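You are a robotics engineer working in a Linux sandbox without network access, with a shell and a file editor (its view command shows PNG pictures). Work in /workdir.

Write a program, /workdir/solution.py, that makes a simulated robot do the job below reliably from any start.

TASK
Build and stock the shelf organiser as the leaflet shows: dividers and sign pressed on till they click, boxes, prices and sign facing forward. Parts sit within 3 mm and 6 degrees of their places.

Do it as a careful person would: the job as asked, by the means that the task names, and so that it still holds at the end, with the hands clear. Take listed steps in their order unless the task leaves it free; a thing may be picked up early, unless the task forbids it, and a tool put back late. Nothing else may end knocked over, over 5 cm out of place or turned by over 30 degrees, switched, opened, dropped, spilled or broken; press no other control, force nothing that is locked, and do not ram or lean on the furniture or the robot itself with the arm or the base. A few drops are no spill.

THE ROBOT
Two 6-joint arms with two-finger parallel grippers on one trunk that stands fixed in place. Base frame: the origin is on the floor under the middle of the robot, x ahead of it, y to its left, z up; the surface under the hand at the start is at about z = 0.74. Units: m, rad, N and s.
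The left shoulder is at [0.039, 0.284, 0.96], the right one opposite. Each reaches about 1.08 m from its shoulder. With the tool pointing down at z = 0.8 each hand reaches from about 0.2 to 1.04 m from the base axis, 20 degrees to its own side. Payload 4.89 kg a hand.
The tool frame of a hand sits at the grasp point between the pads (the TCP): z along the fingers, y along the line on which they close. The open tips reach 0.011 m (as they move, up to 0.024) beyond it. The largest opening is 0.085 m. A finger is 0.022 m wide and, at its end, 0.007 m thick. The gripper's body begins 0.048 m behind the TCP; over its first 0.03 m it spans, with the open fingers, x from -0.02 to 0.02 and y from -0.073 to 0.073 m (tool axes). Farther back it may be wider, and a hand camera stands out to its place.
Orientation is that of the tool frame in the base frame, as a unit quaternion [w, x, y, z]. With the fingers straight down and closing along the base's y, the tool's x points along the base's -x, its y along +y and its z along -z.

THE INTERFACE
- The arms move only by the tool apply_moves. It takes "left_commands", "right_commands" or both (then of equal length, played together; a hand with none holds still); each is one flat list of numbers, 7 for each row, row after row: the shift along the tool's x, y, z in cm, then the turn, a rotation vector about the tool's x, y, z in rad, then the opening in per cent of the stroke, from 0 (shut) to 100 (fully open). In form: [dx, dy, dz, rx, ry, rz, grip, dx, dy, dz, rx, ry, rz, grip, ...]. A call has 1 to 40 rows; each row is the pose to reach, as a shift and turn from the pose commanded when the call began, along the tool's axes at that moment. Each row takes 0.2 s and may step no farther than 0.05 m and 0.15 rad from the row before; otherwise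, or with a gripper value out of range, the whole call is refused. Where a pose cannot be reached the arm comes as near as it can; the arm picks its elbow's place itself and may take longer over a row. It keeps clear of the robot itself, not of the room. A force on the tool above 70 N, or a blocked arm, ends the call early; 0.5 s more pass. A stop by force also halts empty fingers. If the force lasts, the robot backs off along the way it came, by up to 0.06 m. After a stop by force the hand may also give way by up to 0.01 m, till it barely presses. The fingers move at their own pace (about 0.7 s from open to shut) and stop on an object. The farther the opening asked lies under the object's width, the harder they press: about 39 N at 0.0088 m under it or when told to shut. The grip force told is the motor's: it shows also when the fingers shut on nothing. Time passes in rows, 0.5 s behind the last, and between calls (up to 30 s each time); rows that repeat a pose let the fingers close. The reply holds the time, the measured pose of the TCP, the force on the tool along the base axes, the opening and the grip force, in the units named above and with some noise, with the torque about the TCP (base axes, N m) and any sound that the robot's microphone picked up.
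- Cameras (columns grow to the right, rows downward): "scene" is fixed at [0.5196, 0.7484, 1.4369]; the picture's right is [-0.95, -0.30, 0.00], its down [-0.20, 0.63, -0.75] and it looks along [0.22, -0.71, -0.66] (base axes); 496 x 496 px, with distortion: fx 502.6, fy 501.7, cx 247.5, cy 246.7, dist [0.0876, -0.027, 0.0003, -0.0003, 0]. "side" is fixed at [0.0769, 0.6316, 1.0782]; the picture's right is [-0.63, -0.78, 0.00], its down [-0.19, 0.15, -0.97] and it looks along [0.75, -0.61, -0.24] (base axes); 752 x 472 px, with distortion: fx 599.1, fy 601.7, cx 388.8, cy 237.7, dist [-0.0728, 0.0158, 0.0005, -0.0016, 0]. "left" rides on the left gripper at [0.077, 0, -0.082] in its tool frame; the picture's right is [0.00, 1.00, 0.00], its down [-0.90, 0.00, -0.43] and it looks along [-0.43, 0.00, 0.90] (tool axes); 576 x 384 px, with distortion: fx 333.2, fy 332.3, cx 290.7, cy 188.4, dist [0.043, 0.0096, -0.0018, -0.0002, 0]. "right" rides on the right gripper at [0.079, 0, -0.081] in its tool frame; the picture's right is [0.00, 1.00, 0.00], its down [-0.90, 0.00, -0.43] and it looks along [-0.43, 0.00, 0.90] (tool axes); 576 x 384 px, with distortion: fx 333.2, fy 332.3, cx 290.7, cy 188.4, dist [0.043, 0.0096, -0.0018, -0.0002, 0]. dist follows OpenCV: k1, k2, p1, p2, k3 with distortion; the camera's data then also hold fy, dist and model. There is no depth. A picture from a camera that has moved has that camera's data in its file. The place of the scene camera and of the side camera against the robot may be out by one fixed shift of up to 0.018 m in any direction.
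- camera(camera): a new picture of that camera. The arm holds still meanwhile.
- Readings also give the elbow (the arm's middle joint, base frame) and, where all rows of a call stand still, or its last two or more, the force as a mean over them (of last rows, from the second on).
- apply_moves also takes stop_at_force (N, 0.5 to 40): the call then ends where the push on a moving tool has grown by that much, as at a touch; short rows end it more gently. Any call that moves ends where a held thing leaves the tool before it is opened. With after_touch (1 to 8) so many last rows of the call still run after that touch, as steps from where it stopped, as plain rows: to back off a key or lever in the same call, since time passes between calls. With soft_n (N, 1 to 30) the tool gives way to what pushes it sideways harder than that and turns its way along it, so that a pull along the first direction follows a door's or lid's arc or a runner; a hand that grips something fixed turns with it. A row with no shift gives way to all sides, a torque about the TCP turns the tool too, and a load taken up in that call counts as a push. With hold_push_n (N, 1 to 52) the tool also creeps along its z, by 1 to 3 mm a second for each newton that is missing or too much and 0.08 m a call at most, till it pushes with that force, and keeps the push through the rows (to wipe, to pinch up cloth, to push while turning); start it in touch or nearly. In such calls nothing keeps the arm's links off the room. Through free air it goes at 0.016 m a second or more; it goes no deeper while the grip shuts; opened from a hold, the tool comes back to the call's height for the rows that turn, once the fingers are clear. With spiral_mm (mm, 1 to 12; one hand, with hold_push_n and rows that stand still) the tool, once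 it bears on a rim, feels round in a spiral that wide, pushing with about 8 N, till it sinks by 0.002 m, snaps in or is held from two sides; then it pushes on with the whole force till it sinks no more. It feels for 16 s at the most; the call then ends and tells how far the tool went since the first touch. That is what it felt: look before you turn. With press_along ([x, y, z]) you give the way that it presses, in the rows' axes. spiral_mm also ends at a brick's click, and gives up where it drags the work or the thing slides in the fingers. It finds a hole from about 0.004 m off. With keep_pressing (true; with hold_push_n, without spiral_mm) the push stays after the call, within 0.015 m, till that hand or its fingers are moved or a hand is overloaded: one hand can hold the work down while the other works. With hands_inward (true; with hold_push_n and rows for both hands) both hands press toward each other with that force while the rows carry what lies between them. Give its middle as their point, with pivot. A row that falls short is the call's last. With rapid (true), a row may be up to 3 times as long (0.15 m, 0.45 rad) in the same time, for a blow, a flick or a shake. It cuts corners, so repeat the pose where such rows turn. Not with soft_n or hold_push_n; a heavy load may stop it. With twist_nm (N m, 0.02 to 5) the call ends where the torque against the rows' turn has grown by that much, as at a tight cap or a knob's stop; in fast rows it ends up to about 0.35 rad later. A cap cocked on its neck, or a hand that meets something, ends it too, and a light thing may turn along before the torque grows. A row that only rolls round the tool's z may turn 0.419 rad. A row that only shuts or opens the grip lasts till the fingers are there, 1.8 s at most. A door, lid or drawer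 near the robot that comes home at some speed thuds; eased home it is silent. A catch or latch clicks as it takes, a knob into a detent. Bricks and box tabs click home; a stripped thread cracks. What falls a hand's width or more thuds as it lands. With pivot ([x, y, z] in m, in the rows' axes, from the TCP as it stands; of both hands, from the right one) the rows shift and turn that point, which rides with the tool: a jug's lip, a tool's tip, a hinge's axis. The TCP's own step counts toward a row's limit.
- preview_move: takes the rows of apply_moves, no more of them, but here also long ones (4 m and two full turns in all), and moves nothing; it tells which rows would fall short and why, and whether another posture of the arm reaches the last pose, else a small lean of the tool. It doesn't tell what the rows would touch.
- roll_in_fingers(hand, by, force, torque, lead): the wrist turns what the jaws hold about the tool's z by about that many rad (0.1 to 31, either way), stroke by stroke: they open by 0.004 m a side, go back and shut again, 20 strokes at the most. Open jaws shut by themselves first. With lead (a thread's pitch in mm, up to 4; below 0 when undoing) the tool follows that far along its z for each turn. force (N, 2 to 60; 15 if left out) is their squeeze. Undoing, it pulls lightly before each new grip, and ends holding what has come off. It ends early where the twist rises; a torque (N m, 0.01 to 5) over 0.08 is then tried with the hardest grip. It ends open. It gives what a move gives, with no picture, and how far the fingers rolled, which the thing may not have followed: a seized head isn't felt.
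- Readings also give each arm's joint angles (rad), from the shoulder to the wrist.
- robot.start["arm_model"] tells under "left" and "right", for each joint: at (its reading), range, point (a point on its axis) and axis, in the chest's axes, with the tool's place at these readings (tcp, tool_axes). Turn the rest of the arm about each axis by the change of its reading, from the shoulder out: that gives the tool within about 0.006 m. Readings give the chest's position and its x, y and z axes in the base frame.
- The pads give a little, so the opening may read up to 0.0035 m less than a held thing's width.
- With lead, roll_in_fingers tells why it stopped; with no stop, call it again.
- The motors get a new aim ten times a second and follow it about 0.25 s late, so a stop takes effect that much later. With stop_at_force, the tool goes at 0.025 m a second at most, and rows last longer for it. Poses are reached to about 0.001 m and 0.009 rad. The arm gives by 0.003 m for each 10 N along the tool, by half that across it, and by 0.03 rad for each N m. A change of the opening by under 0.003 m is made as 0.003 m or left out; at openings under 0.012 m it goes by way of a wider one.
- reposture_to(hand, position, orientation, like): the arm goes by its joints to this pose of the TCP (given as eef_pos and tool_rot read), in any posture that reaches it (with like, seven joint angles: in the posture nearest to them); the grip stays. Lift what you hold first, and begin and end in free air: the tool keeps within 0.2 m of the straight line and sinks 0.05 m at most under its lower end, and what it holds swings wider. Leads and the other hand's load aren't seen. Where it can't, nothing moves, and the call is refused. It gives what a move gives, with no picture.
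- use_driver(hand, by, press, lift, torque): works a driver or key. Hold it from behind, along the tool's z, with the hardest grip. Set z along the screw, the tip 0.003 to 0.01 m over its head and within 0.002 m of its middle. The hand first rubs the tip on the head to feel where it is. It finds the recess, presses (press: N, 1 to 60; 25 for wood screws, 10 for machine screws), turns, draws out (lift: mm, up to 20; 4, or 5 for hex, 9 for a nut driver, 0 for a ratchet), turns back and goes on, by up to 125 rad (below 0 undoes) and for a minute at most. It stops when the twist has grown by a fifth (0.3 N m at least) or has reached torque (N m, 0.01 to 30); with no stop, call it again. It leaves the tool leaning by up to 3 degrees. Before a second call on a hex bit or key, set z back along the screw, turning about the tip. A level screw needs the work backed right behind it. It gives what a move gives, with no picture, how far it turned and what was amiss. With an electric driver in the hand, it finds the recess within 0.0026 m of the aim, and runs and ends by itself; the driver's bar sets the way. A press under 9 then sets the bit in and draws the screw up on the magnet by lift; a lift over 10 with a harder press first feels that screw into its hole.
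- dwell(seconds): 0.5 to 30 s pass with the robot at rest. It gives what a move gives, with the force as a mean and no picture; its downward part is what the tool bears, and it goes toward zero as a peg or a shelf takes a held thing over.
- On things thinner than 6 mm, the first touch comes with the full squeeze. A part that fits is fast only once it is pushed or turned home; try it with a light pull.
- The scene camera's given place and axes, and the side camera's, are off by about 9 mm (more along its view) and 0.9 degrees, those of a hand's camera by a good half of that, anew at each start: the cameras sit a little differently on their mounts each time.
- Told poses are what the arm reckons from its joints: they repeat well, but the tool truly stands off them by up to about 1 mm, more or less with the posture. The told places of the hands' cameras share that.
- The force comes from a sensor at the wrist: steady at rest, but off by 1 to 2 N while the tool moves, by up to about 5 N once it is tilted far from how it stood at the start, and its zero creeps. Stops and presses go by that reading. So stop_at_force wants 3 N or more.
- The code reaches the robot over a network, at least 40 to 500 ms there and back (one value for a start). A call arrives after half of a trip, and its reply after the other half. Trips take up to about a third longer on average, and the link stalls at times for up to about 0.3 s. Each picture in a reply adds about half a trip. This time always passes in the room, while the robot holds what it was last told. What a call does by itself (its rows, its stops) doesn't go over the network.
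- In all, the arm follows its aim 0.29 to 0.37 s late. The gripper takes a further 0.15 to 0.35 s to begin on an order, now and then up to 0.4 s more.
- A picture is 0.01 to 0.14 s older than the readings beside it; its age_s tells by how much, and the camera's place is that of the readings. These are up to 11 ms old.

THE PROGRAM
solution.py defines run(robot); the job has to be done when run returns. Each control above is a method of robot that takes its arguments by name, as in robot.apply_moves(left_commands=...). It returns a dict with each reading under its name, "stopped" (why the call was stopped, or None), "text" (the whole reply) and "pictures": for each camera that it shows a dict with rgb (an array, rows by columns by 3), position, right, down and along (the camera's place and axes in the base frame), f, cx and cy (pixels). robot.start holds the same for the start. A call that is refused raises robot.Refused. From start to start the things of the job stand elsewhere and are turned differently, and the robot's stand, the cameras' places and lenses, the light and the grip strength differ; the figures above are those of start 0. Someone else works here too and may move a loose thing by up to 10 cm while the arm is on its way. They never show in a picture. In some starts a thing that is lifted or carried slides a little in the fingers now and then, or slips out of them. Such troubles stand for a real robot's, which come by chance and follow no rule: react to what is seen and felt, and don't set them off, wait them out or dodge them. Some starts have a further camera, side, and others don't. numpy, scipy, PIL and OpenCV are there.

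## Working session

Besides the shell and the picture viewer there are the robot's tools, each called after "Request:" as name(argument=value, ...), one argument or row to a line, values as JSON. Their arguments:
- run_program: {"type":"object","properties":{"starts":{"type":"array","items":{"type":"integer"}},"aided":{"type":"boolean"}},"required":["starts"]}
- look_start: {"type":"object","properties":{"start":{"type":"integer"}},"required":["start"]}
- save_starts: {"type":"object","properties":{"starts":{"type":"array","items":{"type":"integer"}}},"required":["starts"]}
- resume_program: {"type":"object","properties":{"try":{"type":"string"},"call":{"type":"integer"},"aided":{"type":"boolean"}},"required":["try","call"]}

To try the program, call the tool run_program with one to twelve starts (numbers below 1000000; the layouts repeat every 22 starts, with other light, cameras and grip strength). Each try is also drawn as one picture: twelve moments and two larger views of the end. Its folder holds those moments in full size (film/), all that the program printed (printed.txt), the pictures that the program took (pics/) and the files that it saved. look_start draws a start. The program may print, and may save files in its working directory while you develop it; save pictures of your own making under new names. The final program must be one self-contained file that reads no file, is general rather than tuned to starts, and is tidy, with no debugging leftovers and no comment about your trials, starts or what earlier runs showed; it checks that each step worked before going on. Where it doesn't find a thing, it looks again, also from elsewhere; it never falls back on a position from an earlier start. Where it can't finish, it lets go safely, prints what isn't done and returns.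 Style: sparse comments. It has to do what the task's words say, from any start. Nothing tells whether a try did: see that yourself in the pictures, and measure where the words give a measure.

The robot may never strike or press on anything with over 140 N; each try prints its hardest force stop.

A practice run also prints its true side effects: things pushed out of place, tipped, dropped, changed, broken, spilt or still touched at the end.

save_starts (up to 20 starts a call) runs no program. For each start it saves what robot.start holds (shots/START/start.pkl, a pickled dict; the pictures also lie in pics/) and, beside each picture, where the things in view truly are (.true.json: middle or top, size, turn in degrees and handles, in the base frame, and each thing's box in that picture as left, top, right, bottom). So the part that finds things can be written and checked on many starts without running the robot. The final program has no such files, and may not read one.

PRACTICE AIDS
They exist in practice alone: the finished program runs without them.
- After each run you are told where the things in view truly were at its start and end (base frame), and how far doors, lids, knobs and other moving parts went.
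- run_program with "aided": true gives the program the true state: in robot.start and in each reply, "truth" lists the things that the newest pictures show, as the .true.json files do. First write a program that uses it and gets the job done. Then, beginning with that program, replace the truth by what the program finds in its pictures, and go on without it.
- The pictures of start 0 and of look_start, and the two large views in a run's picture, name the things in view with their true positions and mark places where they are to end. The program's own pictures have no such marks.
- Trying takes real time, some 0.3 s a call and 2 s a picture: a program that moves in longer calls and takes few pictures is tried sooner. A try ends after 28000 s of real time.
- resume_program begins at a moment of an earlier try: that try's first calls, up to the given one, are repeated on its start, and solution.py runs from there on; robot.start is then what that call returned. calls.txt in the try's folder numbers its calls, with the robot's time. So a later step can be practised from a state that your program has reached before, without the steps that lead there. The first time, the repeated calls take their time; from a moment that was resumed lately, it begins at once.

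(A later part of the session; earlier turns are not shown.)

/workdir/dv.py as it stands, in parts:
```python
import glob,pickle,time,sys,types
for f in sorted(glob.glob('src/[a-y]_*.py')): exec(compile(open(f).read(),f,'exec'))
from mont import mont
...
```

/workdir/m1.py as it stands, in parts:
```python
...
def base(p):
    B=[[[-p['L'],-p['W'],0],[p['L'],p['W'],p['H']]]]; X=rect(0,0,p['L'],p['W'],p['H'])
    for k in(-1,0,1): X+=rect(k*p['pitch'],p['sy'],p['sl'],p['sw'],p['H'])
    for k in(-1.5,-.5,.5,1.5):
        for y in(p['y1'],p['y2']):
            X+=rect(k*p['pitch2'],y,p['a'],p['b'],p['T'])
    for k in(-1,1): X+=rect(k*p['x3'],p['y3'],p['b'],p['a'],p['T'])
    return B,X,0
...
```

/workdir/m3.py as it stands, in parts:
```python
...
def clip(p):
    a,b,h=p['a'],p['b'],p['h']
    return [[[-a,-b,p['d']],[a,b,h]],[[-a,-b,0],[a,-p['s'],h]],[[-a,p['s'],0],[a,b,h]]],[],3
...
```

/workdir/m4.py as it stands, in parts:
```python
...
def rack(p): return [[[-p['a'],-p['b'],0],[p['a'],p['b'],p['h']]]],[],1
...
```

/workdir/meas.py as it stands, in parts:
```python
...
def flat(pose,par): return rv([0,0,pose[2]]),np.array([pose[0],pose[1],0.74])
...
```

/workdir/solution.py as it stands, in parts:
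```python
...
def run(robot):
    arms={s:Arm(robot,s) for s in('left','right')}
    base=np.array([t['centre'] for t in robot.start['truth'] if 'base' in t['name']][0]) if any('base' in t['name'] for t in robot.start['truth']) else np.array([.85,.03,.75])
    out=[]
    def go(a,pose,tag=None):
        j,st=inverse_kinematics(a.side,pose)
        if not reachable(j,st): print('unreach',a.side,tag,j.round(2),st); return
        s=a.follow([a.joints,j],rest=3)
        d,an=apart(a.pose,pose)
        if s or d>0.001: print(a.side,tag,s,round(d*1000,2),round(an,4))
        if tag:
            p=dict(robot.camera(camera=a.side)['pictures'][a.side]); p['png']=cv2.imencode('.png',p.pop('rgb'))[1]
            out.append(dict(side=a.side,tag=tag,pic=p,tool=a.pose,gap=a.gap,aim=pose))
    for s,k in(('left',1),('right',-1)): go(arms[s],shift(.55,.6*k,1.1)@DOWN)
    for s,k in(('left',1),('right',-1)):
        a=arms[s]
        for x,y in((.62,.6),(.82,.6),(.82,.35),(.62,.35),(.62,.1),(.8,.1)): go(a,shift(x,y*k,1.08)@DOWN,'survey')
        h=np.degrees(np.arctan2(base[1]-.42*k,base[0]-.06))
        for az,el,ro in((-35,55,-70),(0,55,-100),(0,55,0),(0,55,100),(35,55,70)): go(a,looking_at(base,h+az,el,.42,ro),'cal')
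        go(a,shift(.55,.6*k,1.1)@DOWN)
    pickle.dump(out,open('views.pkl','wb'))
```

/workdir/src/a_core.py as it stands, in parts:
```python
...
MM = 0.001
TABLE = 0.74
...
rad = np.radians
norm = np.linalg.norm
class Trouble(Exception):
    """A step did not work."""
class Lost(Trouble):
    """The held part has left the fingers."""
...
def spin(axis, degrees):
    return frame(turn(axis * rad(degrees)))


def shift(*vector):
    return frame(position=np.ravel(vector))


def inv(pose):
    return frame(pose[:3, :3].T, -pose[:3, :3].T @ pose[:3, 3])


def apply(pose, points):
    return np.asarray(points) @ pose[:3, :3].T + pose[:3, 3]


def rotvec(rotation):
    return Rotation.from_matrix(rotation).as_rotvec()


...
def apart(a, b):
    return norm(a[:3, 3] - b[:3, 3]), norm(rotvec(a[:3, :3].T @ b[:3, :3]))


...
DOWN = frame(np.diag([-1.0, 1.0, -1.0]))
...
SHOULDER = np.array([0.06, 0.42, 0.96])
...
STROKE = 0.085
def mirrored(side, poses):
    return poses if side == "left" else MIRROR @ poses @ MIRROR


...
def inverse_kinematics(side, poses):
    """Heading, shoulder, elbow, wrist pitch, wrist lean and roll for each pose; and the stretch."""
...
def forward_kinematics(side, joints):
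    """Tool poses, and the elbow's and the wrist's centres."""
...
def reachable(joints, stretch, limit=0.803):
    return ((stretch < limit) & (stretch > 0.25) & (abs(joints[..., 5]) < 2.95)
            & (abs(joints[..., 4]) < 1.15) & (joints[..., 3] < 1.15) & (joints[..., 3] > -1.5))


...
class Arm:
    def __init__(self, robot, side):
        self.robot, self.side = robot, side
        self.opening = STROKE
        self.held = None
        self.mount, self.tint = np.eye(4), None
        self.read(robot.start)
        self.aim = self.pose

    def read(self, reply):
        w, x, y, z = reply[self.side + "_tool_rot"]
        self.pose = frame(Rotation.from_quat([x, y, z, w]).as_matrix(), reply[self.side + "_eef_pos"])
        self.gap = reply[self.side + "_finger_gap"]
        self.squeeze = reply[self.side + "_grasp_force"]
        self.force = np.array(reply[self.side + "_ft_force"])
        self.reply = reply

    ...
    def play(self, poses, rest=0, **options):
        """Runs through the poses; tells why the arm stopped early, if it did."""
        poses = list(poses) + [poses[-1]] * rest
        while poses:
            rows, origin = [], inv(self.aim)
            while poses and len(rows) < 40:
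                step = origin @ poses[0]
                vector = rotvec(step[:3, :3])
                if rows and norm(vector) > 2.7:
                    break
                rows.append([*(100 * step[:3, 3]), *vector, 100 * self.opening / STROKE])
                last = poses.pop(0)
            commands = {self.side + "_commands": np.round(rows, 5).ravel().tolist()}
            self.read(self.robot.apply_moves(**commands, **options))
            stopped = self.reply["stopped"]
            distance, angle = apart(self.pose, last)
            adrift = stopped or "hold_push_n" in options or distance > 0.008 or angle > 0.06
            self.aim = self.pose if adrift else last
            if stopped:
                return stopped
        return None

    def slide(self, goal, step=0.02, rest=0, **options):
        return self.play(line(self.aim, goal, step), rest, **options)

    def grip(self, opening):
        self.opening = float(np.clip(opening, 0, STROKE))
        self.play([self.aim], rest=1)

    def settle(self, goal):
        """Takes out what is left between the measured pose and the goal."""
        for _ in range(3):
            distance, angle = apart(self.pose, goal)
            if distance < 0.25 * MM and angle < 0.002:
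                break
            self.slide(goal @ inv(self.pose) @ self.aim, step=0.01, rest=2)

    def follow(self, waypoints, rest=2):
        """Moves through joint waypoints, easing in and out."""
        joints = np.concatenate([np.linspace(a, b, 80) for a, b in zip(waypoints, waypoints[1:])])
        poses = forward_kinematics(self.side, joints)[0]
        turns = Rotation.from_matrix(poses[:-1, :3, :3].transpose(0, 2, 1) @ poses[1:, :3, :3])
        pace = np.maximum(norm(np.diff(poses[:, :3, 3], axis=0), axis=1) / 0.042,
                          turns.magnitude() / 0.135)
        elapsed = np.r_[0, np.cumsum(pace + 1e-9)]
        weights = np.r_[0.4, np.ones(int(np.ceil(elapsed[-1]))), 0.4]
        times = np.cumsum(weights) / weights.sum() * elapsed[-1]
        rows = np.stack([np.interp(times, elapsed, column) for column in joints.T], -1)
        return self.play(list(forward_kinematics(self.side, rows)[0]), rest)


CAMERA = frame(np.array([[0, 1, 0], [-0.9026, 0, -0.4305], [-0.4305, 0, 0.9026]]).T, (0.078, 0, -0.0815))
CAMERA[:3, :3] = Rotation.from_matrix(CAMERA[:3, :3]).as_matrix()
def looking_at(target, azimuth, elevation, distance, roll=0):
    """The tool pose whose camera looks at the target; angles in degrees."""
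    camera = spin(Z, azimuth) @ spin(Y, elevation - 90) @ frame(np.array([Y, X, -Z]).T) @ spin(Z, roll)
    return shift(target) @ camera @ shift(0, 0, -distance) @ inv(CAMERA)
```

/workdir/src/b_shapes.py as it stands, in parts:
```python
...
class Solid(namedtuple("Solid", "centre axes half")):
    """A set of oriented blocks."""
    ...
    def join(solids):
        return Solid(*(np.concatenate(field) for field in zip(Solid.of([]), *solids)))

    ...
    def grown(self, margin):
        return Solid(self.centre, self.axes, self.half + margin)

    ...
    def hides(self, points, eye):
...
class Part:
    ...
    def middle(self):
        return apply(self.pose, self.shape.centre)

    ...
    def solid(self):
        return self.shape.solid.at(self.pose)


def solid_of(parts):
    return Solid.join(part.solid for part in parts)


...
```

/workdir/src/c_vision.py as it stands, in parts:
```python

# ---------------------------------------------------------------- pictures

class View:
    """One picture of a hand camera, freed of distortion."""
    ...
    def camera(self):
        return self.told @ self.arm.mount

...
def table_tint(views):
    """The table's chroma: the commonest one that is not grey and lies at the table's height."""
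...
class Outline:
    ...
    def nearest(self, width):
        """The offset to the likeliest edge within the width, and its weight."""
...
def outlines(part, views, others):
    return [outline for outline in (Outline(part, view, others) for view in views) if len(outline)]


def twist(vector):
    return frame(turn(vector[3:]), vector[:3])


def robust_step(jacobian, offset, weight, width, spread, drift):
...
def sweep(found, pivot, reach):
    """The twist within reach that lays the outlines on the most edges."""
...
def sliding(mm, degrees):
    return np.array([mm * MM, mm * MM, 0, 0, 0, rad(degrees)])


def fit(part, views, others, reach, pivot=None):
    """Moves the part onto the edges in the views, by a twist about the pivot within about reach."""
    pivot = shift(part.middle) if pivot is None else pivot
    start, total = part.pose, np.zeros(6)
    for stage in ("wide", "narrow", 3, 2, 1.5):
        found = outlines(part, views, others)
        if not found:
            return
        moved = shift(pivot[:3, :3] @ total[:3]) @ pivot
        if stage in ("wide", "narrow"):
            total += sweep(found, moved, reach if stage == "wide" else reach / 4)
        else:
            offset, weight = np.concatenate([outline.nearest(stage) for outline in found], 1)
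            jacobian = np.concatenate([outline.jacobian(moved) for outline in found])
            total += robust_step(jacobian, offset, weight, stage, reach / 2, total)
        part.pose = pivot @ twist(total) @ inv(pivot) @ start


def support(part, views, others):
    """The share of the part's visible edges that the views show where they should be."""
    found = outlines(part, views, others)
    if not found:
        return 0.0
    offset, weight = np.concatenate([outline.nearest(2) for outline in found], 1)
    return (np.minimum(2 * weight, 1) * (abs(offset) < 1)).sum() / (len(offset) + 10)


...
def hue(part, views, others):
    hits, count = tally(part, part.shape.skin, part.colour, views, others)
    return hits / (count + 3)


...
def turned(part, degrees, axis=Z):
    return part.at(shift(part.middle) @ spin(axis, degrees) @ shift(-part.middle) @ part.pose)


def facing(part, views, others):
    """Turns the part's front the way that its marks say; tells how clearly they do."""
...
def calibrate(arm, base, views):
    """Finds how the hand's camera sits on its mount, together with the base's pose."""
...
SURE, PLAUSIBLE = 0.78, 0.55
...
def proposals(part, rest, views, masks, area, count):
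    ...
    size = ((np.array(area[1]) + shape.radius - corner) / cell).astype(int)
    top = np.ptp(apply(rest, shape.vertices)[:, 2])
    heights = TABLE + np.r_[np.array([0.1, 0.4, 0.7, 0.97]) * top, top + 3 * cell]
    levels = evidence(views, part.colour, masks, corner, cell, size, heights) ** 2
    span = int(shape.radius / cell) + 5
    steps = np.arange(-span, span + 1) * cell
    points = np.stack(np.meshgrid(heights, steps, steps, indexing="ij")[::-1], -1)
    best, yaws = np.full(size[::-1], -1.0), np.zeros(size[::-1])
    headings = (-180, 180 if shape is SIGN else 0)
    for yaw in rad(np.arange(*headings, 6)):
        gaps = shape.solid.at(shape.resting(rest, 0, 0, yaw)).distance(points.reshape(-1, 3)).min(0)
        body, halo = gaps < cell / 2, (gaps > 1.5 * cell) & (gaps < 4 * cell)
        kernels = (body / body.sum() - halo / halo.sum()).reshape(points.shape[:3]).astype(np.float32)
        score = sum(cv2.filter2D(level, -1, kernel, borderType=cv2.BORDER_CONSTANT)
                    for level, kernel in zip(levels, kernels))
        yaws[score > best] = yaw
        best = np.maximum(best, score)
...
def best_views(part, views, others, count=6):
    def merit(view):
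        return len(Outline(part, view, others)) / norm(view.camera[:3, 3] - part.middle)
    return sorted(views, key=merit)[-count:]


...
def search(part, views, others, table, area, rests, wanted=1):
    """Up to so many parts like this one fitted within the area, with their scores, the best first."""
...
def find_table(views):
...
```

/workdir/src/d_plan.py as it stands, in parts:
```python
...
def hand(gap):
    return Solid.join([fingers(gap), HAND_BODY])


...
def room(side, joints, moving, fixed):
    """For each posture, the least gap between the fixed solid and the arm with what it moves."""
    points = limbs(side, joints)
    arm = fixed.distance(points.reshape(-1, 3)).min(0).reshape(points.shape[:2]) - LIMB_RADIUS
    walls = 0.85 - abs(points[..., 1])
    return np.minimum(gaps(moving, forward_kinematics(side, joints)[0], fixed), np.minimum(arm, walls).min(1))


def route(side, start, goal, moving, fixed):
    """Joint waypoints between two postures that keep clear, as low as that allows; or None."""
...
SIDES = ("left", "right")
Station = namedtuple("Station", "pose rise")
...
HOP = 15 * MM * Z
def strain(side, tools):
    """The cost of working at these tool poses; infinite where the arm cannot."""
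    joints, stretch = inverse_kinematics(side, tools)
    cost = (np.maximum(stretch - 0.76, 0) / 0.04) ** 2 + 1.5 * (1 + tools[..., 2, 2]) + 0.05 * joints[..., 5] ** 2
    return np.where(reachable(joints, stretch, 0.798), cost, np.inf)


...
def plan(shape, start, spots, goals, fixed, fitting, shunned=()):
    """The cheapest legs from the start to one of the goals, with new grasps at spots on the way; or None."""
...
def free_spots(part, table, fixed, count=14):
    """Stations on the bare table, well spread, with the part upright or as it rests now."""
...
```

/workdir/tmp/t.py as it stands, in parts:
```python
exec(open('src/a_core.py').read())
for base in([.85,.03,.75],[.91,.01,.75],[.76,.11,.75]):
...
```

View /workdir/tmp/a.png

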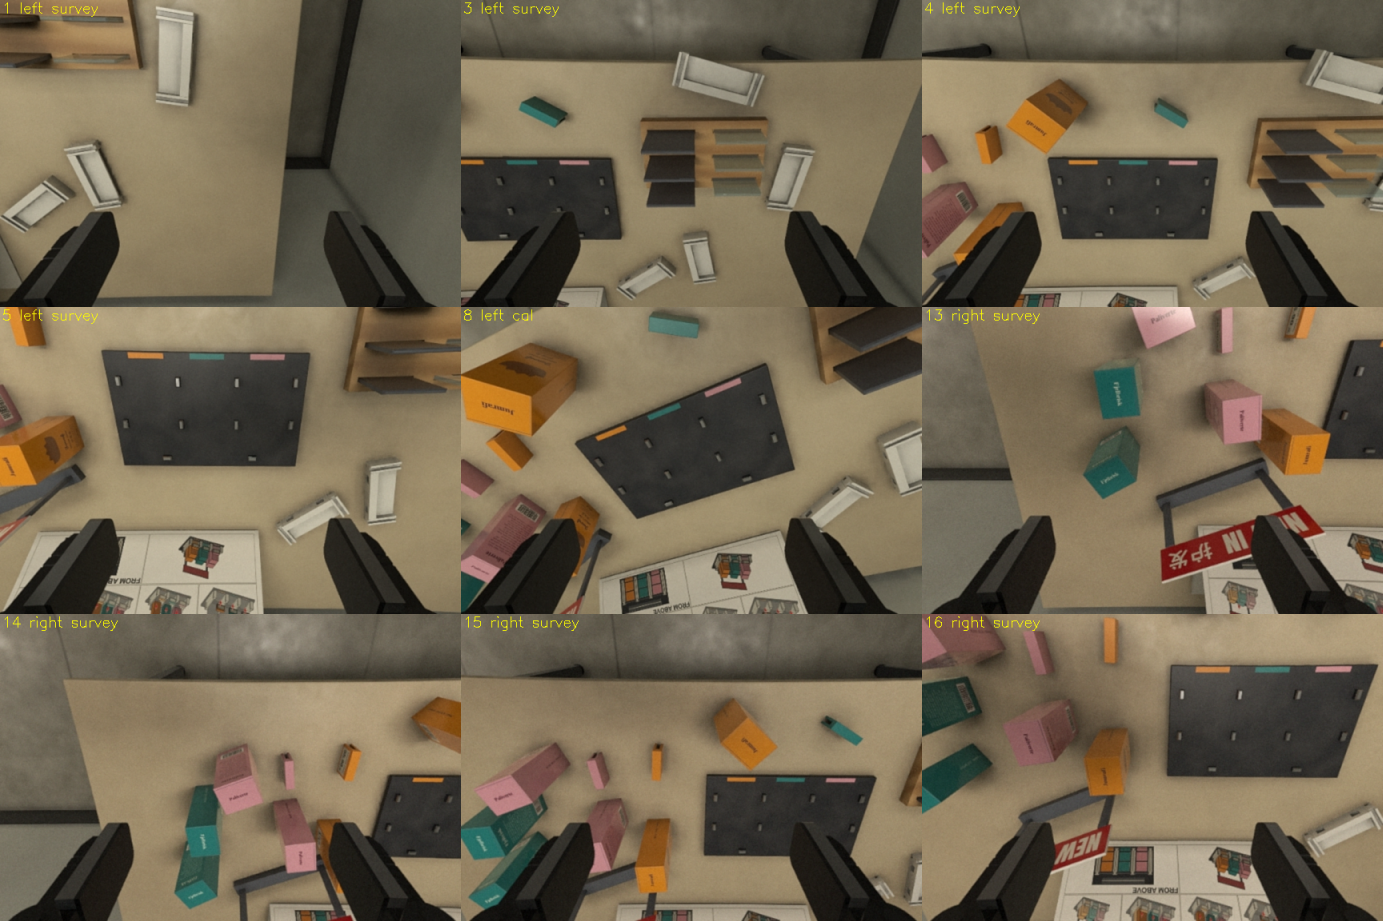

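```bash
cd /workdir && python3 - <<'EOF'
import re
p='src/a_core.py'; s=open(p).read()
old=s[s.index('    def follow(self'):s.index('CAMERA = frame')]
new='''    def follow(self, waypoints, rest=2):
        """Moves through joint waypoints, slowing down at each."""
        rows = []
        for start, end in zip(waypoints, waypoints[1:]):
            poses = forward_kinematics(self.side, np.linspace(start, end, 80))[0]
            turns = Rotation.from_matrix(poses[:-1, :3, :3].transpose(0, 2, 1) @ poses[1:, :3, :3])
            pace = np.maximum(norm(np.diff(poses[:, :3, 3], axis=0), axis=1) / 0.042, turns.magnitude() / 0.135)
            elapsed = np.r_[0, np.cumsum(pace + 1e-9)]
            weights = np.r_[0.4, np.ones(int(np.ceil(elapsed[-1]))), 0.3]
            shares = np.interp(np.cumsum(weights) / weights.sum() * elapsed[-1], elapsed, np.linspace(0, 1, 80))
            rows += list(forward_kinematics(self.side, start + shares[:, None] * (end - start))[0])
        return self.play(rows, rest)


'''
s=s.replace(old,new)
s=s.replace('''        self.held = None
        self.mount''','''        self.held, self.hold = None, np.eye(4)
        self.mount''')
s=s.replace('''            self.aim = self.pose if adrift else last
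            if stopped:
                return stopped
''','''            self.aim = self.pose if adrift else last
            if self.held:
                self.held.pose = self.pose @ self.hold
                if "left the tool" in (stopped or ""):
                    raise Lost(f"the {self.held} slipped out of the fingers")
            if stopped:
                return stopped
''')
open(p,'w').write(s)

p='src/c_vision.py'; s=open(p).read()
old=s[s.index('def fit(part'):s.index('def support(')]
new='''def fit(part, views, others, reach, pivot=None, riders=()):
    """Moves the part and its riders onto the edges in the views, by a twist about the pivot within about reach."""
    pivot = shift(part.middle) if pivot is None else pivot
    group = [part, *riders]
    starts, total = [member.pose for member in group], np.zeros(6)
    for stage in ("wide", "narrow", 3, 2, 1.5):
        found = [outline for member in group for outline in outlines(member, views, Solid.join([others, solid_of(group)]))]
        if not found:
            return
        moved = shift(pivot[:3, :3] @ total[:3]) @ pivot
        if stage in ("wide", "narrow"):
            total += sweep(found, moved, reach if stage == "wide" else reach / 4)
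        else:
            offset, weight = np.concatenate([outline.nearest(stage) for outline in found], 1)
            jacobian = np.concatenate([outline.jacobian(moved) for outline in found])
            total += robust_step(jacobian, offset, weight, stage, reach / 2, total)
        for member, start in zip(group, starts):
            member.pose = pivot @ twist(total) @ inv(pivot) @ start


'''
s=s.replace(old,new)
s=s.replace("headings = (-180, 180 if shape is SIGN else 0)","headings = {SIGN: (-180, 180), FOOTPRINTS[LEAFLET]: (-120, -59)}.get(shape, (-180, 0))")
open(p,'w').write(s)

p='src/d_plan.py'; s=open(p).read()
s=s.replace('''    poses, (elbow, wrist, bend, flange) = forward_kinematics(side, joints)[0], \\
        np.moveaxis(forward_kinematics(side, joints)[1], -2, 0)
''','''    poses, centres = forward_kinematics(side, joints)
    elbow, wrist, bend, flange = np.moveaxis(centres, -2, 0)
''')
open(p,'w').write(s)
EOF
cat > src/e_scene.py <<'EOF'


# ---------------------------------------------------------------- the table and what is on it

SURVEY = ((0.62, 0.6), (0.82, 0.6), (0.82, 0.35), (0.62, 0.35), (0.62, 0.1), (0.8, 0.1))
PARKED = shift(0.55, 0.6, 1.1) @ DOWN
KIT = [(LEAFLET, WHITE | DARK | ORANGE | PINK | TEAL, 1), (SIGN, DARK | RED, 1), (RACK, WOOD, 1),
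       *((BOX, colour, 2) for colour in LANES), (DIVIDER, WHITE, 4), *((CLIP, colour, 1) for colour in LANES)]
STOPS = (BACK_STOP, FRONT_STOP)
VANTAGES = np.array([[looking_at((0, 0, 0), azimuth, elevation, distance, roll) for roll in (0, 90, -90, 180)]
                     for azimuth in range(0, 360, 30) for elevation in (35, 50, 65, 80) for distance in (0.22, 0.3, 0.4)])


class Scene:
    def __init__(self, robot):
        self.robot = robot
        self.arms = {side: Arm(robot, side) for side in SIDES}
        self.table = Solid.of([(450, 1500, -900, 900, 700, TABLE / MM)])
        self.base = Part(BASE, DARK)
        self.parts = [self.base]

    def all(self, *shapes):
        return [part for part in self.parts if part.shape in shapes]

    def others(self, *parts):
        return solid_of(part for part in self.parts if part.pose is not None and part not in parts)

    def obstacles(self, *parts):
        return Solid.join([self.others(*parts), self.table])

    def travel(self, arm, tool):
        """Takes the hand to the pose, round everything that is known."""
        idle = next(other for other in self.arms.values() if other is not arm)
        if apart(idle.aim, mirrored(idle.side, PARKED))[0] > 0.01:
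            self.move(idle, mirrored(idle.side, PARKED), arm)
        self.move(arm, tool, idle)

    def move(self, arm, tool, other):
        joints, stretch = inverse_kinematics(arm.side, tool)
        moving = Solid.join([hand(arm.gap)] + ([arm.held.shape.solid.at(arm.hold)] if arm.held else []))
        fixed = Solid.join([self.obstacles(arm.held), hand(other.gap).grown(0.04).at(other.pose)])
        waypoints = reachable(joints, stretch) and route(arm.side, arm.joints, joints, moving, fixed)
        if not waypoints:
            raise Trouble(f"the {arm.side} hand has no free way")
        if arm.follow(waypoints, rest=3):
            raise Trouble(f"the {arm.side} hand was stopped on its way")

    def park(self):
        self.travel(self.arms["left"], PARKED)

    def snap(self, arm):
        return View(arm, self.robot.camera(camera=arm.side)["pictures"][arm.side])

    def views_from(self, arm, tools):
        views = []
        for tool in tools:
            if reachable(*inverse_kinematics(arm.side, tool)):
                self.travel(arm, tool)
                views.append(self.snap(arm))
        return views

    def overview(self, offset=(0, 0)):
        return [view for arm in self.arms.values() for view in self.views_from(
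            arm, [mirrored(arm.side, shift(x + offset[0], y + offset[1], 1.08) @ DOWN) for x, y in SURVEY])]

    def look(self, target, merit, earlier=()):
        """A picture of the target from the best place that a hand can get to, away from the earlier ones."""
        tools = shift(target) @ VANTAGES
        eyes = (tools[:, 0] @ CAMERA)[:, :3, 3]
        merits = np.array([merit(eye) for eye in eyes])
        for view in earlier:
            merits *= np.clip(norm(eyes - view.camera[:3, 3], axis=1) / 0.25, 0, 1)
        scores = np.array([merits[:, None] / (5 + strain(side, tools)) for side in SIDES])
        for index in np.argsort(-scores, axis=None)[:200]:
            side, *which = np.unravel_index(index, scores.shape)
            arm, tool = self.arms[SIDES[side]], tools[tuple(which)]
            joints = inverse_kinematics(arm.side, tool[None])[0]
            if scores.flat[index] > 0 and room(arm.side, joints, hand(STROKE), self.obstacles())[0] > 0.019:
                self.travel(arm, tool)
                return self.snap(arm)
        raise Trouble("no camera can get there")

    def survey(self):
        """Finds the table and every part, and calibrates the cameras on the base."""
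        views = self.overview()
        for arm in self.arms.values():
            arm.tint = table_tint([view for view in views if view.arm is arm])
        self.table = find_table(views)
        found = search(self.base, views, self.others(), self.table, self.area(0.08), [UPRIGHT])
        if not found:
            raise Trouble("the base is not in sight")
        self.base.pose = found[0][1].pose
        facing(self.base, views, self.others(self.base))
        for arm in self.arms.values():
            way = self.base.middle - mirrored(arm.side, shift(SHOULDER))[:3, 3]
            heading = np.degrees(np.arctan2(way[1], way[0]))
            views += self.views_from(arm, [looking_at(self.base.middle, heading + azimuth, 55, 0.42, roll) for azimuth, roll
                                           in ((-35, -70), (0, -100), (0, 0), (0, 100), (35, 70))])
            if calibrate(arm, self.base, [view for view in views if view.arm is arm]) < PLAUSIBLE:
                raise Trouble("the base does not show as it should")
        self.table = find_table(views)
        doubtful = []
        for shape, colour, count in KIT:
            parts = [Part(shape, colour) for _ in range(count)]
            found = search(parts[0], views, self.others(), self.table, self.area(0.12 if shape is LEAFLET else 0),
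                           shape.rests[:2 if shape is DIVIDER else 1], count)
            for part, (score, guess) in itertools.zip_longest(parts, found, fillvalue=(0, None)):
                part.pose = guess.pose if score > 0.3 else None
                if score < 0.65 and shape not in (LEAFLET, RACK) or part.pose is None:
                    doubtful.append(part)
            self.parts += parts
            if shape is RACK and parts[0].pose is not None:
                self.fill_rack(parts[0], views)
        for part in self.parts[1:]:
            if part in doubtful:
                self.find(part)
            elif part.shape not in STOPS + (RACK,):
                fit(part, best_views(part, views, self.others(part)), self.others(part), sliding(3, 3))
                self.face(part, views)

    def area(self, margin=0.0):
        corners = self.table.corners()[0, :, :2]
        return corners.min(0) + margin, corners.max(0) - margin

    def fill_rack(self, rack, views):
        """Puts the grey stops on the side of the rack that shows more grey."""
        def greyness(pose):
            return sum(hue(Part(BACK_STOP, DARK, pose @ slot), views, self.others()) for slot in SLOTS[:3])
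        rack.pose = max(rack.pose, rack.pose @ spin(Z, 180), key=greyness)
        stops = [Part(BACK_STOP if k < 3 else FRONT_STOP, DARK, rack.pose @ slot) for k, slot in enumerate(SLOTS)]
        fit(rack, best_views(rack, views, self.others(rack)), self.others(rack), sliding(3, 2), riders=stops)
        self.parts += stops

    def face(self, part, views):
        """Makes sure which way the part's front looks."""
        if not part.shape.marks:
            return
        points, normal, _ = part.shape.marks[0]
        others, closer = self.others(part), []

        def merit(eye):
            sights = [(apply(pose, points), pose[:3, :3] @ normal) for pose in (part.pose, turned(part, 180).pose)]
            return max((1 - others.hides(mark, eye).mean()) * ((eye - mark[0]) @ out / norm(eye - mark[0]) - 0.25)
                       / norm(eye - mark[0]) for mark, out in sights)

        while facing(part, views + closer, others) < 15 and len(closer) < 3:
            closer.append(self.look(part.middle, merit, closer))
            fit(part, closer, others, sliding(3, 3))

    def find(self, part):
        """Looks for a part round where it was last, then all over the table."""
        last, part.pose, views = part.pose, None, []
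        others, rests = self.others(), part.shape.rests
        stages = [None, None, (0, 0), (-0.07, -0.1)] if last is not None else [(-0.07, -0.1), (0.04, 0.08)]
        for offset in stages:
            if offset is None:
                target = np.r_[apply(last, part.shape.centre)[:2], TABLE + 0.02]
                for _ in range(2):
                    views.append(self.look(target, lambda eye: (eye[2] - TABLE) ** 2, views))
                area = (target[:2] - 0.2, target[:2] + 0.2)
            else:
                views, area = self.overview(offset), self.area()
            found = search(part, views, others, self.table, area, rests)
            if found and found[0][0] > PLAUSIBLE + 0.07:
                part.pose = found[0][1].pose
                self.face(part, views)
                return
        raise Trouble(f"the {part} is not to be found")

    def mounted(self):
        return [part for part in self.parts if part.place is not None]

    def locate_base(self, view, reach=6):
        """Brings the base and what is on it up to date; tells how well the picture agrees."""
        mounted = self.mounted()
        rigid = [part for part in mounted if part.shape is DIVIDER]
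        others = self.others(self.base, *rigid)
        fit(self.base, [view], others, sliding(reach, reach / 3) + [0, 0, MM, 0, 0, 0], riders=rigid)
        for part in mounted:
            part.pose = self.base.pose @ part.place
        return max(support(part, [view], self.others(part)) for part in [self.base, *rigid])
EOF
cat > src/f_job.py <<'EOF'


# ---------------------------------------------------------------- the job

Step = namedtuple("Step", "shape colour place rise")
ON_DECK = shift(0, 0, DECK * MM)


def step(shape, colour, x, y, z, rise, yaw=0):
    return Step(shape, colour, shift(np.array([x, y, z]) * MM) @ spin(Z, yaw), np.array(rise) * MM)


STEPS = ([step(DIVIDER, WHITE, x, -18, DECK, (0, 0, 16), 90) for x in DIVIDER_X]
         + [step(BACK_STOP, DARK, x, 38, DECK, (0, 0, 56)) for x in LANES.values()]
         + [step(FRONT_STOP, DARK, x, -74, DECK, (0, 0, 56)) for x in LANES.values()]
         + [step(CLIP, colour, x, -74, 50, (0, 0, 34)) for colour, x in LANES.items()]
         + [step(BOX, colour, x, 9, DECK, (0, -10, 58)) for colour, x in LANES.items()]
         + [step(BOX, colour, x, -40.5, DECK, (0, -10, 84)) for colour, x in LANES.items()]
         + [step(SIGN, DARK | RED, 0, 72, DECK, (0, 0, 16))])
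CLICKING = (DIVIDER, SIGN)


class Job(Scene):
    def goals(self, step):
        return [Station(self.base.pose @ step.place @ alike, self.base.pose[:3, :3] @ step.rise) for alike in step.shape.alike]

    def start_of(self, part):
        return Station(part.pose, HOP * (1.7 if part.shape in STOPS else 1))

    def choose(self, step):
        for part in self.all(step.shape):
            if part.colour == step.colour and part.place is None:
                spots = [] if part.shape in STOPS else free_spots(part, self.table, self.others(part))
                legs = plan(part.shape, self.start_of(part), spots, self.goals(step), self.obstacles(part), True)
                if legs:
                    return part, legs
        raise Trouble(f"no {step.shape.name} can be brought to its place")

    def take(self, arm, part, grasp):
        backed = grasp.pose @ shift(0, 0, -grasp.back)
        self.travel(arm, part.pose @ backed)
        arm.grip(grasp.opening)
        view, others = self.snap(arm), self.others(part)
        expected = part.pose
        if part.shape in STOPS:
            fit(part, [view], others, np.r_[3 * MM, 2 * MM, 0, rad(3), 0, rad(1)], pivot=part.pose)
        else:
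            fit(part, [view], others, sliding(6, 5))
        note("take", part, view, expected)
        tool = part.pose @ grasp.pose
        arm.slide(tool @ shift(0, 0, -0.045), rest=1)
        if arm.slide(tool, rest=1, stop_at_force=6):
            arm.slide(part.pose @ backed)
            raise Trouble(f"the fingers struck something at the {part}")
        arm.grip(grasp.width - 3 * MM if part.shape is BOX else 0)
        note("grip", arm.gap, grasp.width, arm.squeeze, arm.force)
        if not -4 * MM < arm.gap - grasp.width < 3 * MM:
            arm.grip(grasp.opening)
            arm.slide(part.pose @ backed)
            raise Trouble(f"the fingers missed the {part}")
        rise = self.start_of(part).rise
        arm.held, arm.hold = part, inv(grasp.pose)
        arm.slide(shift(rise) @ arm.aim, step=0.008)

    def inspect_hold(self, arm, view):
        part, expected = arm.held, arm.held.pose
        fit(part, [view], self.others(part), np.r_[4 * MM, 2 * MM, 4 * MM, rad([0.7, 4, 0.7])], pivot=arm.pose)
        note("hold", part, view, expected, arm.pose)
        arm.hold = inv(arm.pose) @ part.pose

    def release(self, arm, grasp):
        arm.held = None
        arm.grip(grasp.opening)
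        arm.slide(arm.aim @ shift(0, 0, -grasp.back), rest=2)

    def set_down(self, arm, grasp, station):
        part = arm.held
        self.travel(arm, shift(station.rise) @ station.pose @ inv(arm.hold))
        self.inspect_hold(arm, self.snap(arm))
        tool = station.pose @ inv(arm.hold)
        arm.slide(shift(0, 0, 5 * MM) @ tool)
        stopped = arm.slide(shift(0, 0, -4 * MM) @ tool, step=0.002, rest=1, stop_at_force=4)
        note("down", stopped, (arm.pose - tool)[:3, 3] / MM, arm.force)
        self.release(arm, grasp)
        part.pose = station.pose
        view = self.snap(arm)
        fit(part, [view], self.others(part), sliding(6, 5))
        note("left", part, view, station.pose)

    def mount(self, arm, grasp, station, step):
        part, place = arm.held, inv(self.base.pose) @ station.pose
        self.travel(arm, shift(station.rise) @ station.pose @ inv(arm.hold))
        view, before = self.snap(arm), self.base.pose
        self.inspect_hold(arm, view)
        agreement = self.locate_base(view)
        note("base", self.base, view, before, None, agreement)
        tool = self.base.pose @ place @ inv(arm.hold)
        hover = shift(station.rise) @ tool
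        arm.slide(hover, rest=2)
        arm.settle(hover)
        offset = arm.aim @ inv(arm.pose)
        if norm(station.rise[:2]) > MM:
            arm.slide(offset @ shift(0, 0, station.rise[2] - 0.02) @ tool, step=0.01, stop_at_force=5)
        stopped = arm.slide(offset @ shift(0, 0, -3 * MM) @ tool, step=0.004, rest=1, stop_at_force=6)
        note("seat", stopped, (arm.pose - tool)[:3, 3] / MM, arm.force)
        if part.shape in CLICKING or (arm.pose - tool)[2, 3] > 2 * MM and part.shape is CLIP:
            for push in (20, 45):
                arm.play([arm.aim] * 8, hold_push_n=push, press_along=(-arm.aim[2, :3]).tolist())
                note("press", arm.reply["stopped"], (arm.pose - tool)[:3, 3] / MM, arm.force, arm.reply["text"][:300])
            arm.slide(offset @ tool, rest=1)
        self.release(arm, grasp)
        part.place, part.pose = place, self.base.pose @ place
        view = self.snap(arm)
        self.locate_base(view)
        seen = part.at(part.pose)
        fit(seen, [view], self.others(part), np.r_[4 * MM, 4 * MM, 4 * MM, 0, 0, rad(3)])
        note("done", seen, view, part.pose, None, part)

    def install(self, step):
        for _ in range(6):
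            part, legs = self.choose(step)
            side, grasp, station = legs[0]
            note("leg", part, legs)
            self.take(self.arms[side], part, grasp)
            if len(legs) == 1:
                return self.mount(self.arms[side], grasp, station, step)
            self.set_down(self.arms[side], grasp, station)


def run(robot):
    job = Job(robot)
    job.survey()
    for step in STEPS:
        job.install(step)
    job.park()
EOF
cat > src/z_dev.py <<'EOF'


# ---------------------------------------------------------------- dev hooks
import pickle, time, traceback, base64, zlib
DEV = dict(job=None, calls=0, n=0, views=[], t=0)
SHAPES = {s.name: s for s in (BASE, DIVIDER, BACK_STOP, FRONT_STOP, CLIP, BOX, SIGN, RACK, LEAFLET)}
np.set_printoptions(suppress=True, precision=4, linewidth=200)

def dump_state(job):
    return dict(parts=[(p.shape.name, p.colour, p.pose, p.place) for p in job.parts], table=tuple(job.table),
                arms={k: (a.mount, a.tint, a.opening, a.aim) for k, a in job.arms.items()})

def load_state(job, st):
    job.parts = []
    for n, c, pose, place in st['parts']:
        job.parts.append(Part(SHAPES[n], c, pose)); job.parts[-1].place = place
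    job.base = job.parts[0]; job.table = Solid(*st['table'])
    for k, a in job.arms.items(): a.mount, a.tint, a.opening, a.aim = st['arms'][k]

def delta(pose, ref, axes):
    R = axes[:3, :3]
    return f"{(R.T @ (pose[:3,3]-ref[:3,3]) / MM).round(1)}{np.degrees(R.T @ rotvec(pose[:3,:3] @ ref[:3,:3].T)).round(1)}"

def note(tag, *a):
    job = DEV['job']; head = f"[{DEV['calls']} {DEV['t']:.0f}s] {tag}"
    if len(a) > 1 and isinstance(a[1], View):
        part, view, ref = a[:3]; axes = a[3] if len(a) > 3 and a[3] is not None else ref
        o = job.others(part, *[x for x in a[4:] if isinstance(x, Part)]); c = shift(part.shape.centre)
        print(head, f"v{view.n}", part, delta(part.pose @ c, ref @ c, axes), f"sup {support(part,[view],o):.2f} hue {hue(part,[view],o):.2f}",
              *[f"{x:.2f}" for x in a[4:] if isinstance(x, float)])
        DEV['views'][view.n].setdefault('fits', []).append((tag, part.shape.name, part.colour, part.pose, ref))
    elif tag == 'leg':
        print(head, a[0], a[0].middle.round(3), [(l.side[0], 'xyz'[abs(l.grasp.pose[:3,1]).argmax()] + f"{l.grasp.width*1e3:.0f}", (-l.grasp.pose[:3,2]).round(1).tolist(), l.station.pose[:2,3].round(2).tolist()) for l in a[1]])
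    else:
        print(head, *[(x.round(1) if isinstance(x, np.ndarray) else round(x, 4) if isinstance(x, float) else 'force' if isinstance(x, str) and 'force on the tool changed' in x and len(x) < 250 else x) for x in a])

class Spy:
    def __init__(self, robot): self.r = robot; self.start = robot.start; self.Refused = robot.Refused
    def __getattr__(self, name):
        def call(**k):
            DEV['calls'] += 1; r = getattr(self.r, name)(**k); DEV['t'] = r.get('t', DEV['t'])
            if name == 'camera': DEV['pic'] = r['pictures'][k['camera']]
            extra = {k: v for k, v in r.items() if not k.startswith(('left_', 'right_', 'chest')) and k not in ('t', 'text', 'pictures', 'stopped', 'truth')}
            if extra or (r['stopped'] and 'changed by as much' not in r['stopped']): print(f"[{DEV['calls']}]   !!", extra, r['stopped'])
            return r
        return call

_snap = Scene.snap
def snap(self, arm):
    v = _snap(self, arm); p = dict(DEV['pic']); p['png'] = cv2.imencode('.png', p.pop('rgb'))[1]
    v.n = len(DEV['views']); DEV['views'].append(dict(side=arm.side, tag=str(v.n), pic=p, tool=arm.pose, gap=arm.gap, state=dump_state(self)))
    return v
Scene.snap = snap

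_init = Scene.__init__
def init(self, robot):
    _init(self, robot); DEV['job'] = self
Scene.__init__ = init

_install = Job.install
def install(self, step, *a, **k):
    n = [s is step for s in STEPS].index(True)
    if n >= STOP_AT: raise SystemError('stop')
    if RESUME and n < RESUME['step'] and not DEV.get('on'): return True
    DEV['on'] = True
    pickle.dump(dict(dump_state(self), step=n, calls=DEV['calls']), open(f'state{n}.pkl', 'wb'))
    print(f"=== step {n} call {DEV['calls']}")
    return _install(self, step, *a, **k)
Job.install = install

RESUME = None
STOP_AT = 99
_run = run
def run(robot):
    global RESUME
    if RESUME:
        RESUME = pickle.loads(zlib.decompress(base64.b64decode(RESUME))); DEV['calls'] = RESUME['calls']
        Scene.survey = lambda self: load_state(self, RESUME)
    t0 = time.process_time()
    try: _run(Spy(robot))
    except BaseException: print(traceback.format_exc()[-1500:])
    print('cpu', round(time.process_time() - t0), 'calls', DEV['calls'], 'views', len(DEV['views']), 't', DEV['t'])
    pickle.dump(DEV['views'], open('views.pkl', 'wb'))
EOF
cat > build.py <<'EOF'
"""python3 build.py [final] [stop=N] [resume=runs/X/stateN.pkl] [extra=file]"""
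import sys,glob,base64,zlib,pickle,re
opt=dict(a.split('=') if '=' in a else (a,1) for a in sys.argv[1:])
s=''.join(open(f).read() for f in sorted(glob.glob('src/[a-y]_*.py')))
if 'final' in opt:
    s=re.sub(r'(?m)^ *note\(.*\n','',s)
else:
    s+=open('src/z_dev.py').read()
    if 'stop' in opt: s+=f"STOP_AT={opt['stop']}\n"
    if 'resume' in opt:
        b=open(opt['resume'],'rb').read(); s+=f"RESUME={base64.b64encode(zlib.compress(b))!r}\n"; print('call',pickle.loads(b)['calls'])
    if 'extra' in opt: s+=open(opt['extra']).read()
compile(s,'solution.py','exec'); open('solution.py','w').write(s)
EOF
python3 build.py && time python3 -c "import solution"
```

```text
real	0m0.699s
user	0m0.756s
sys	0m0.059s
```

Request:
run_program(
  starts=[2],
)

```text
start 2: the program ran to its end; ended at 1114 s after 556 calls; force stops 4, the hardest at 93 N; side effects: lanes sign is still touched; picture: runs/010_start2/film.png
truly, at the start (base frame, m): shelf organiser base middle [0.845, 0.07, 0.75], turned -90.0 degrees; clear front stop middle [0.701, 0.425, 0.776], turned -89.0 degrees; clear front stop middle [0.746, 0.426, 0.776], turned -89.0 degrees; clear front stop middle [0.791, 0.426, 0.776], turned -89.0 degrees; grey back stop middle [0.703, 0.321, 0.786], turned -89.0 degrees; grey back stop middle [0.748, 0.322, 0.786], turned -89.0 degrees; grey back stop middle [0.793, 0.322, 0.786], turned -89.0 degrees; pink rose mask box middle [0.835, -0.246, 0.8], turned 9.0 degrees; pink rose mask box middle [0.728, -0.34, 0.8], turned 112.0 degrees; pink price clip middle [0.741, -0.255, 0.758], turned 8.0 degrees; teal sea spray box middle [0.912, -0.405, 0.8], turned 121.0 degrees; teal sea spray box middle [0.804, -0.389, 0.8], turned 6.0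 degrees; teal price clip middle [0.671, 0.131, 0.758], turned 59.0 degrees; orange ginger tonic box middle [0.879, -0.162, 0.8], turned -177.0 degrees; orange ginger tonic box middle [0.657, -0.032, 0.8], turned -133.0 degrees; orange price clip middle [0.725, -0.157, 0.758], turned -4.0 degrees
truly, at the end (base frame, m): shelf organiser base middle [0.845, 0.069, 0.75], turned -90.0 degrees; clear front stop middle [0.771, -0.016, 0.784], turned 89.0 degrees; clear front stop middle [0.736, 0.067, 0.75], turned 4.0 degrees; clear front stop middle [0.771, 0.158, 0.787], turned 90.0 degrees; grey back stop middle [0.883, -0.017, 0.794], turned -91.0 degrees; grey back stop middle [0.884, 0.069, 0.794], turned 90.0 degrees; grey back stop middle [0.884, 0.158, 0.798], turned 90.0 degrees; pink rose mask box middle [0.849, 0.152, 0.812], turned -91.0 degrees; pink rose mask box middle [0.805, 0.152, 0.812], turned -91.0 degrees; pink price clip middle [0.769, 0.311, 0.778], turned 83.0 degrees; teal sea spray box middle [0.806, 0.054, 0.815], turned -5.0 degrees; teal sea spray box middle [0.859, 0.067, 0.812], turned -90.0 degrees; teal price clip middle [0.621, 0.034, 0.747], turned 31.0 degrees; orange ginger tonic box middle [0.858, -0.016, 0.812], turned -93.0 degrees; orange ginger tonic box middle [0.808, -0.026, 0.851], turned -91.0 degrees; orange price clip middle [0.77, -0.027, 0.808], turned -91.0 degrees
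": [1.396, -4.538], 'stops so far': '4, the hardest at 93 N', 'stopped in row 5 (left hand)': "the force on the tool changed by as much as was asked; the commanded pose now lies on the row's line, as far along as the tool got"} stopped in row 5 (left hand): the force on the tool changed by as much as was asked; the commanded pose now lies on the row's line, as far along as the tool got
[550 1103s] seat force [0.5 0.2 8.3] [-1.2  3.6  0.1]
[551]   !! {"left joints allow a turn about the tool's z of": [1.396, -4.538], 'stops so far': '4, the hardest at 93 N'} None
[551 1106s] press None [0.5 0.2 8.2] [-1.5  2.6 18.6] t: 1105.5
left_eef_pos: [0.9177, 0.0792, 0.9346]
left_tool_rot: [0.273, 0.656, 0.65, -0.27]
left_ft_force: [-1.5, 2.6, 18.6]
left_mean force: [-1.57, 2.76, 15.86]
left_ft_torque: [-0.34, 0.07, 0.09]
left_finger_gap: 0.0038
left_grasp_force: 32.7
left_joint angles: [0.04, 1.089, 0.0, 0.625, 1.756, 0.
[552]   !! {"left joints allow a turn about the tool's z of": [1.396, -4.538], 'stops so far': '4, the hardest at 93 N'} None
[552 1108s] press None [0.2 0.5 7.6] [-2.6  1.8 43.6] t: 1107.8
left_eef_pos: [0.9174, 0.0795, 0.934]
left_tool_rot: [0.284, 0.653, 0.645, -0.276]
left_ft_force: [-2.6, 1.8, 43.6]
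left_mean force: [-2.44, 2.0, 38.64]
left_ft_torque: [-0.83, 0.22, 0.15]
left_finger_gap: 0.0038
left_grasp_force: 33.1
left_joint angles: [0.035, 1.087, 0.0, 0.648, 1.777, 0
[553]   !! {"left joints allow a turn about the tool's z of": [1.396, -4.538], 'stops so far': '4, the hardest at 93 N'} None
[554]   !! {"left joints allow a turn about the tool's z of": [1.396, -4.538], 'stops so far': '4, the hardest at 93 N'} None
[555]   !! {"left joints allow a turn about the tool's z of": [1.396, -4.538], 'stops so far': '4, the hardest at 93 N'} None
[556]   !! {'taken': ''} None
[556 1114s] done v108 sign [0.5 0.7 1.3][0.  0.  0.2] sup 0.40 hue 0.33
Traceback (most recent call last):
  File "solution.py", line 1408, in run
    try: _run(Spy(robot))
         ~~~~^^^^^^^^^^^^
  File "solution.py", line 1328, in run
    job.park()
    ~~~~~~~~^^
  File "solution.py", line 1061, in park
    self.travel(self.arms["left"], PARKED)
    ~~~~~~~~~~~^^^^^^^^^^^^^^^^^^^^^^^^^^^
  File "solution.py", line 1048, in travel
    self.move(arm, tool, idle)
    ~~~~~~~~~^^^^^^^^^^^^^^^^^
  File "solution.py", line 1056, in move
    raise Trouble(f"the {arm.side} hand has no free way")
<run_path>.Trouble: the left hand has no free way

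cpu 48 calls 556 views 109 t 1113.8
```

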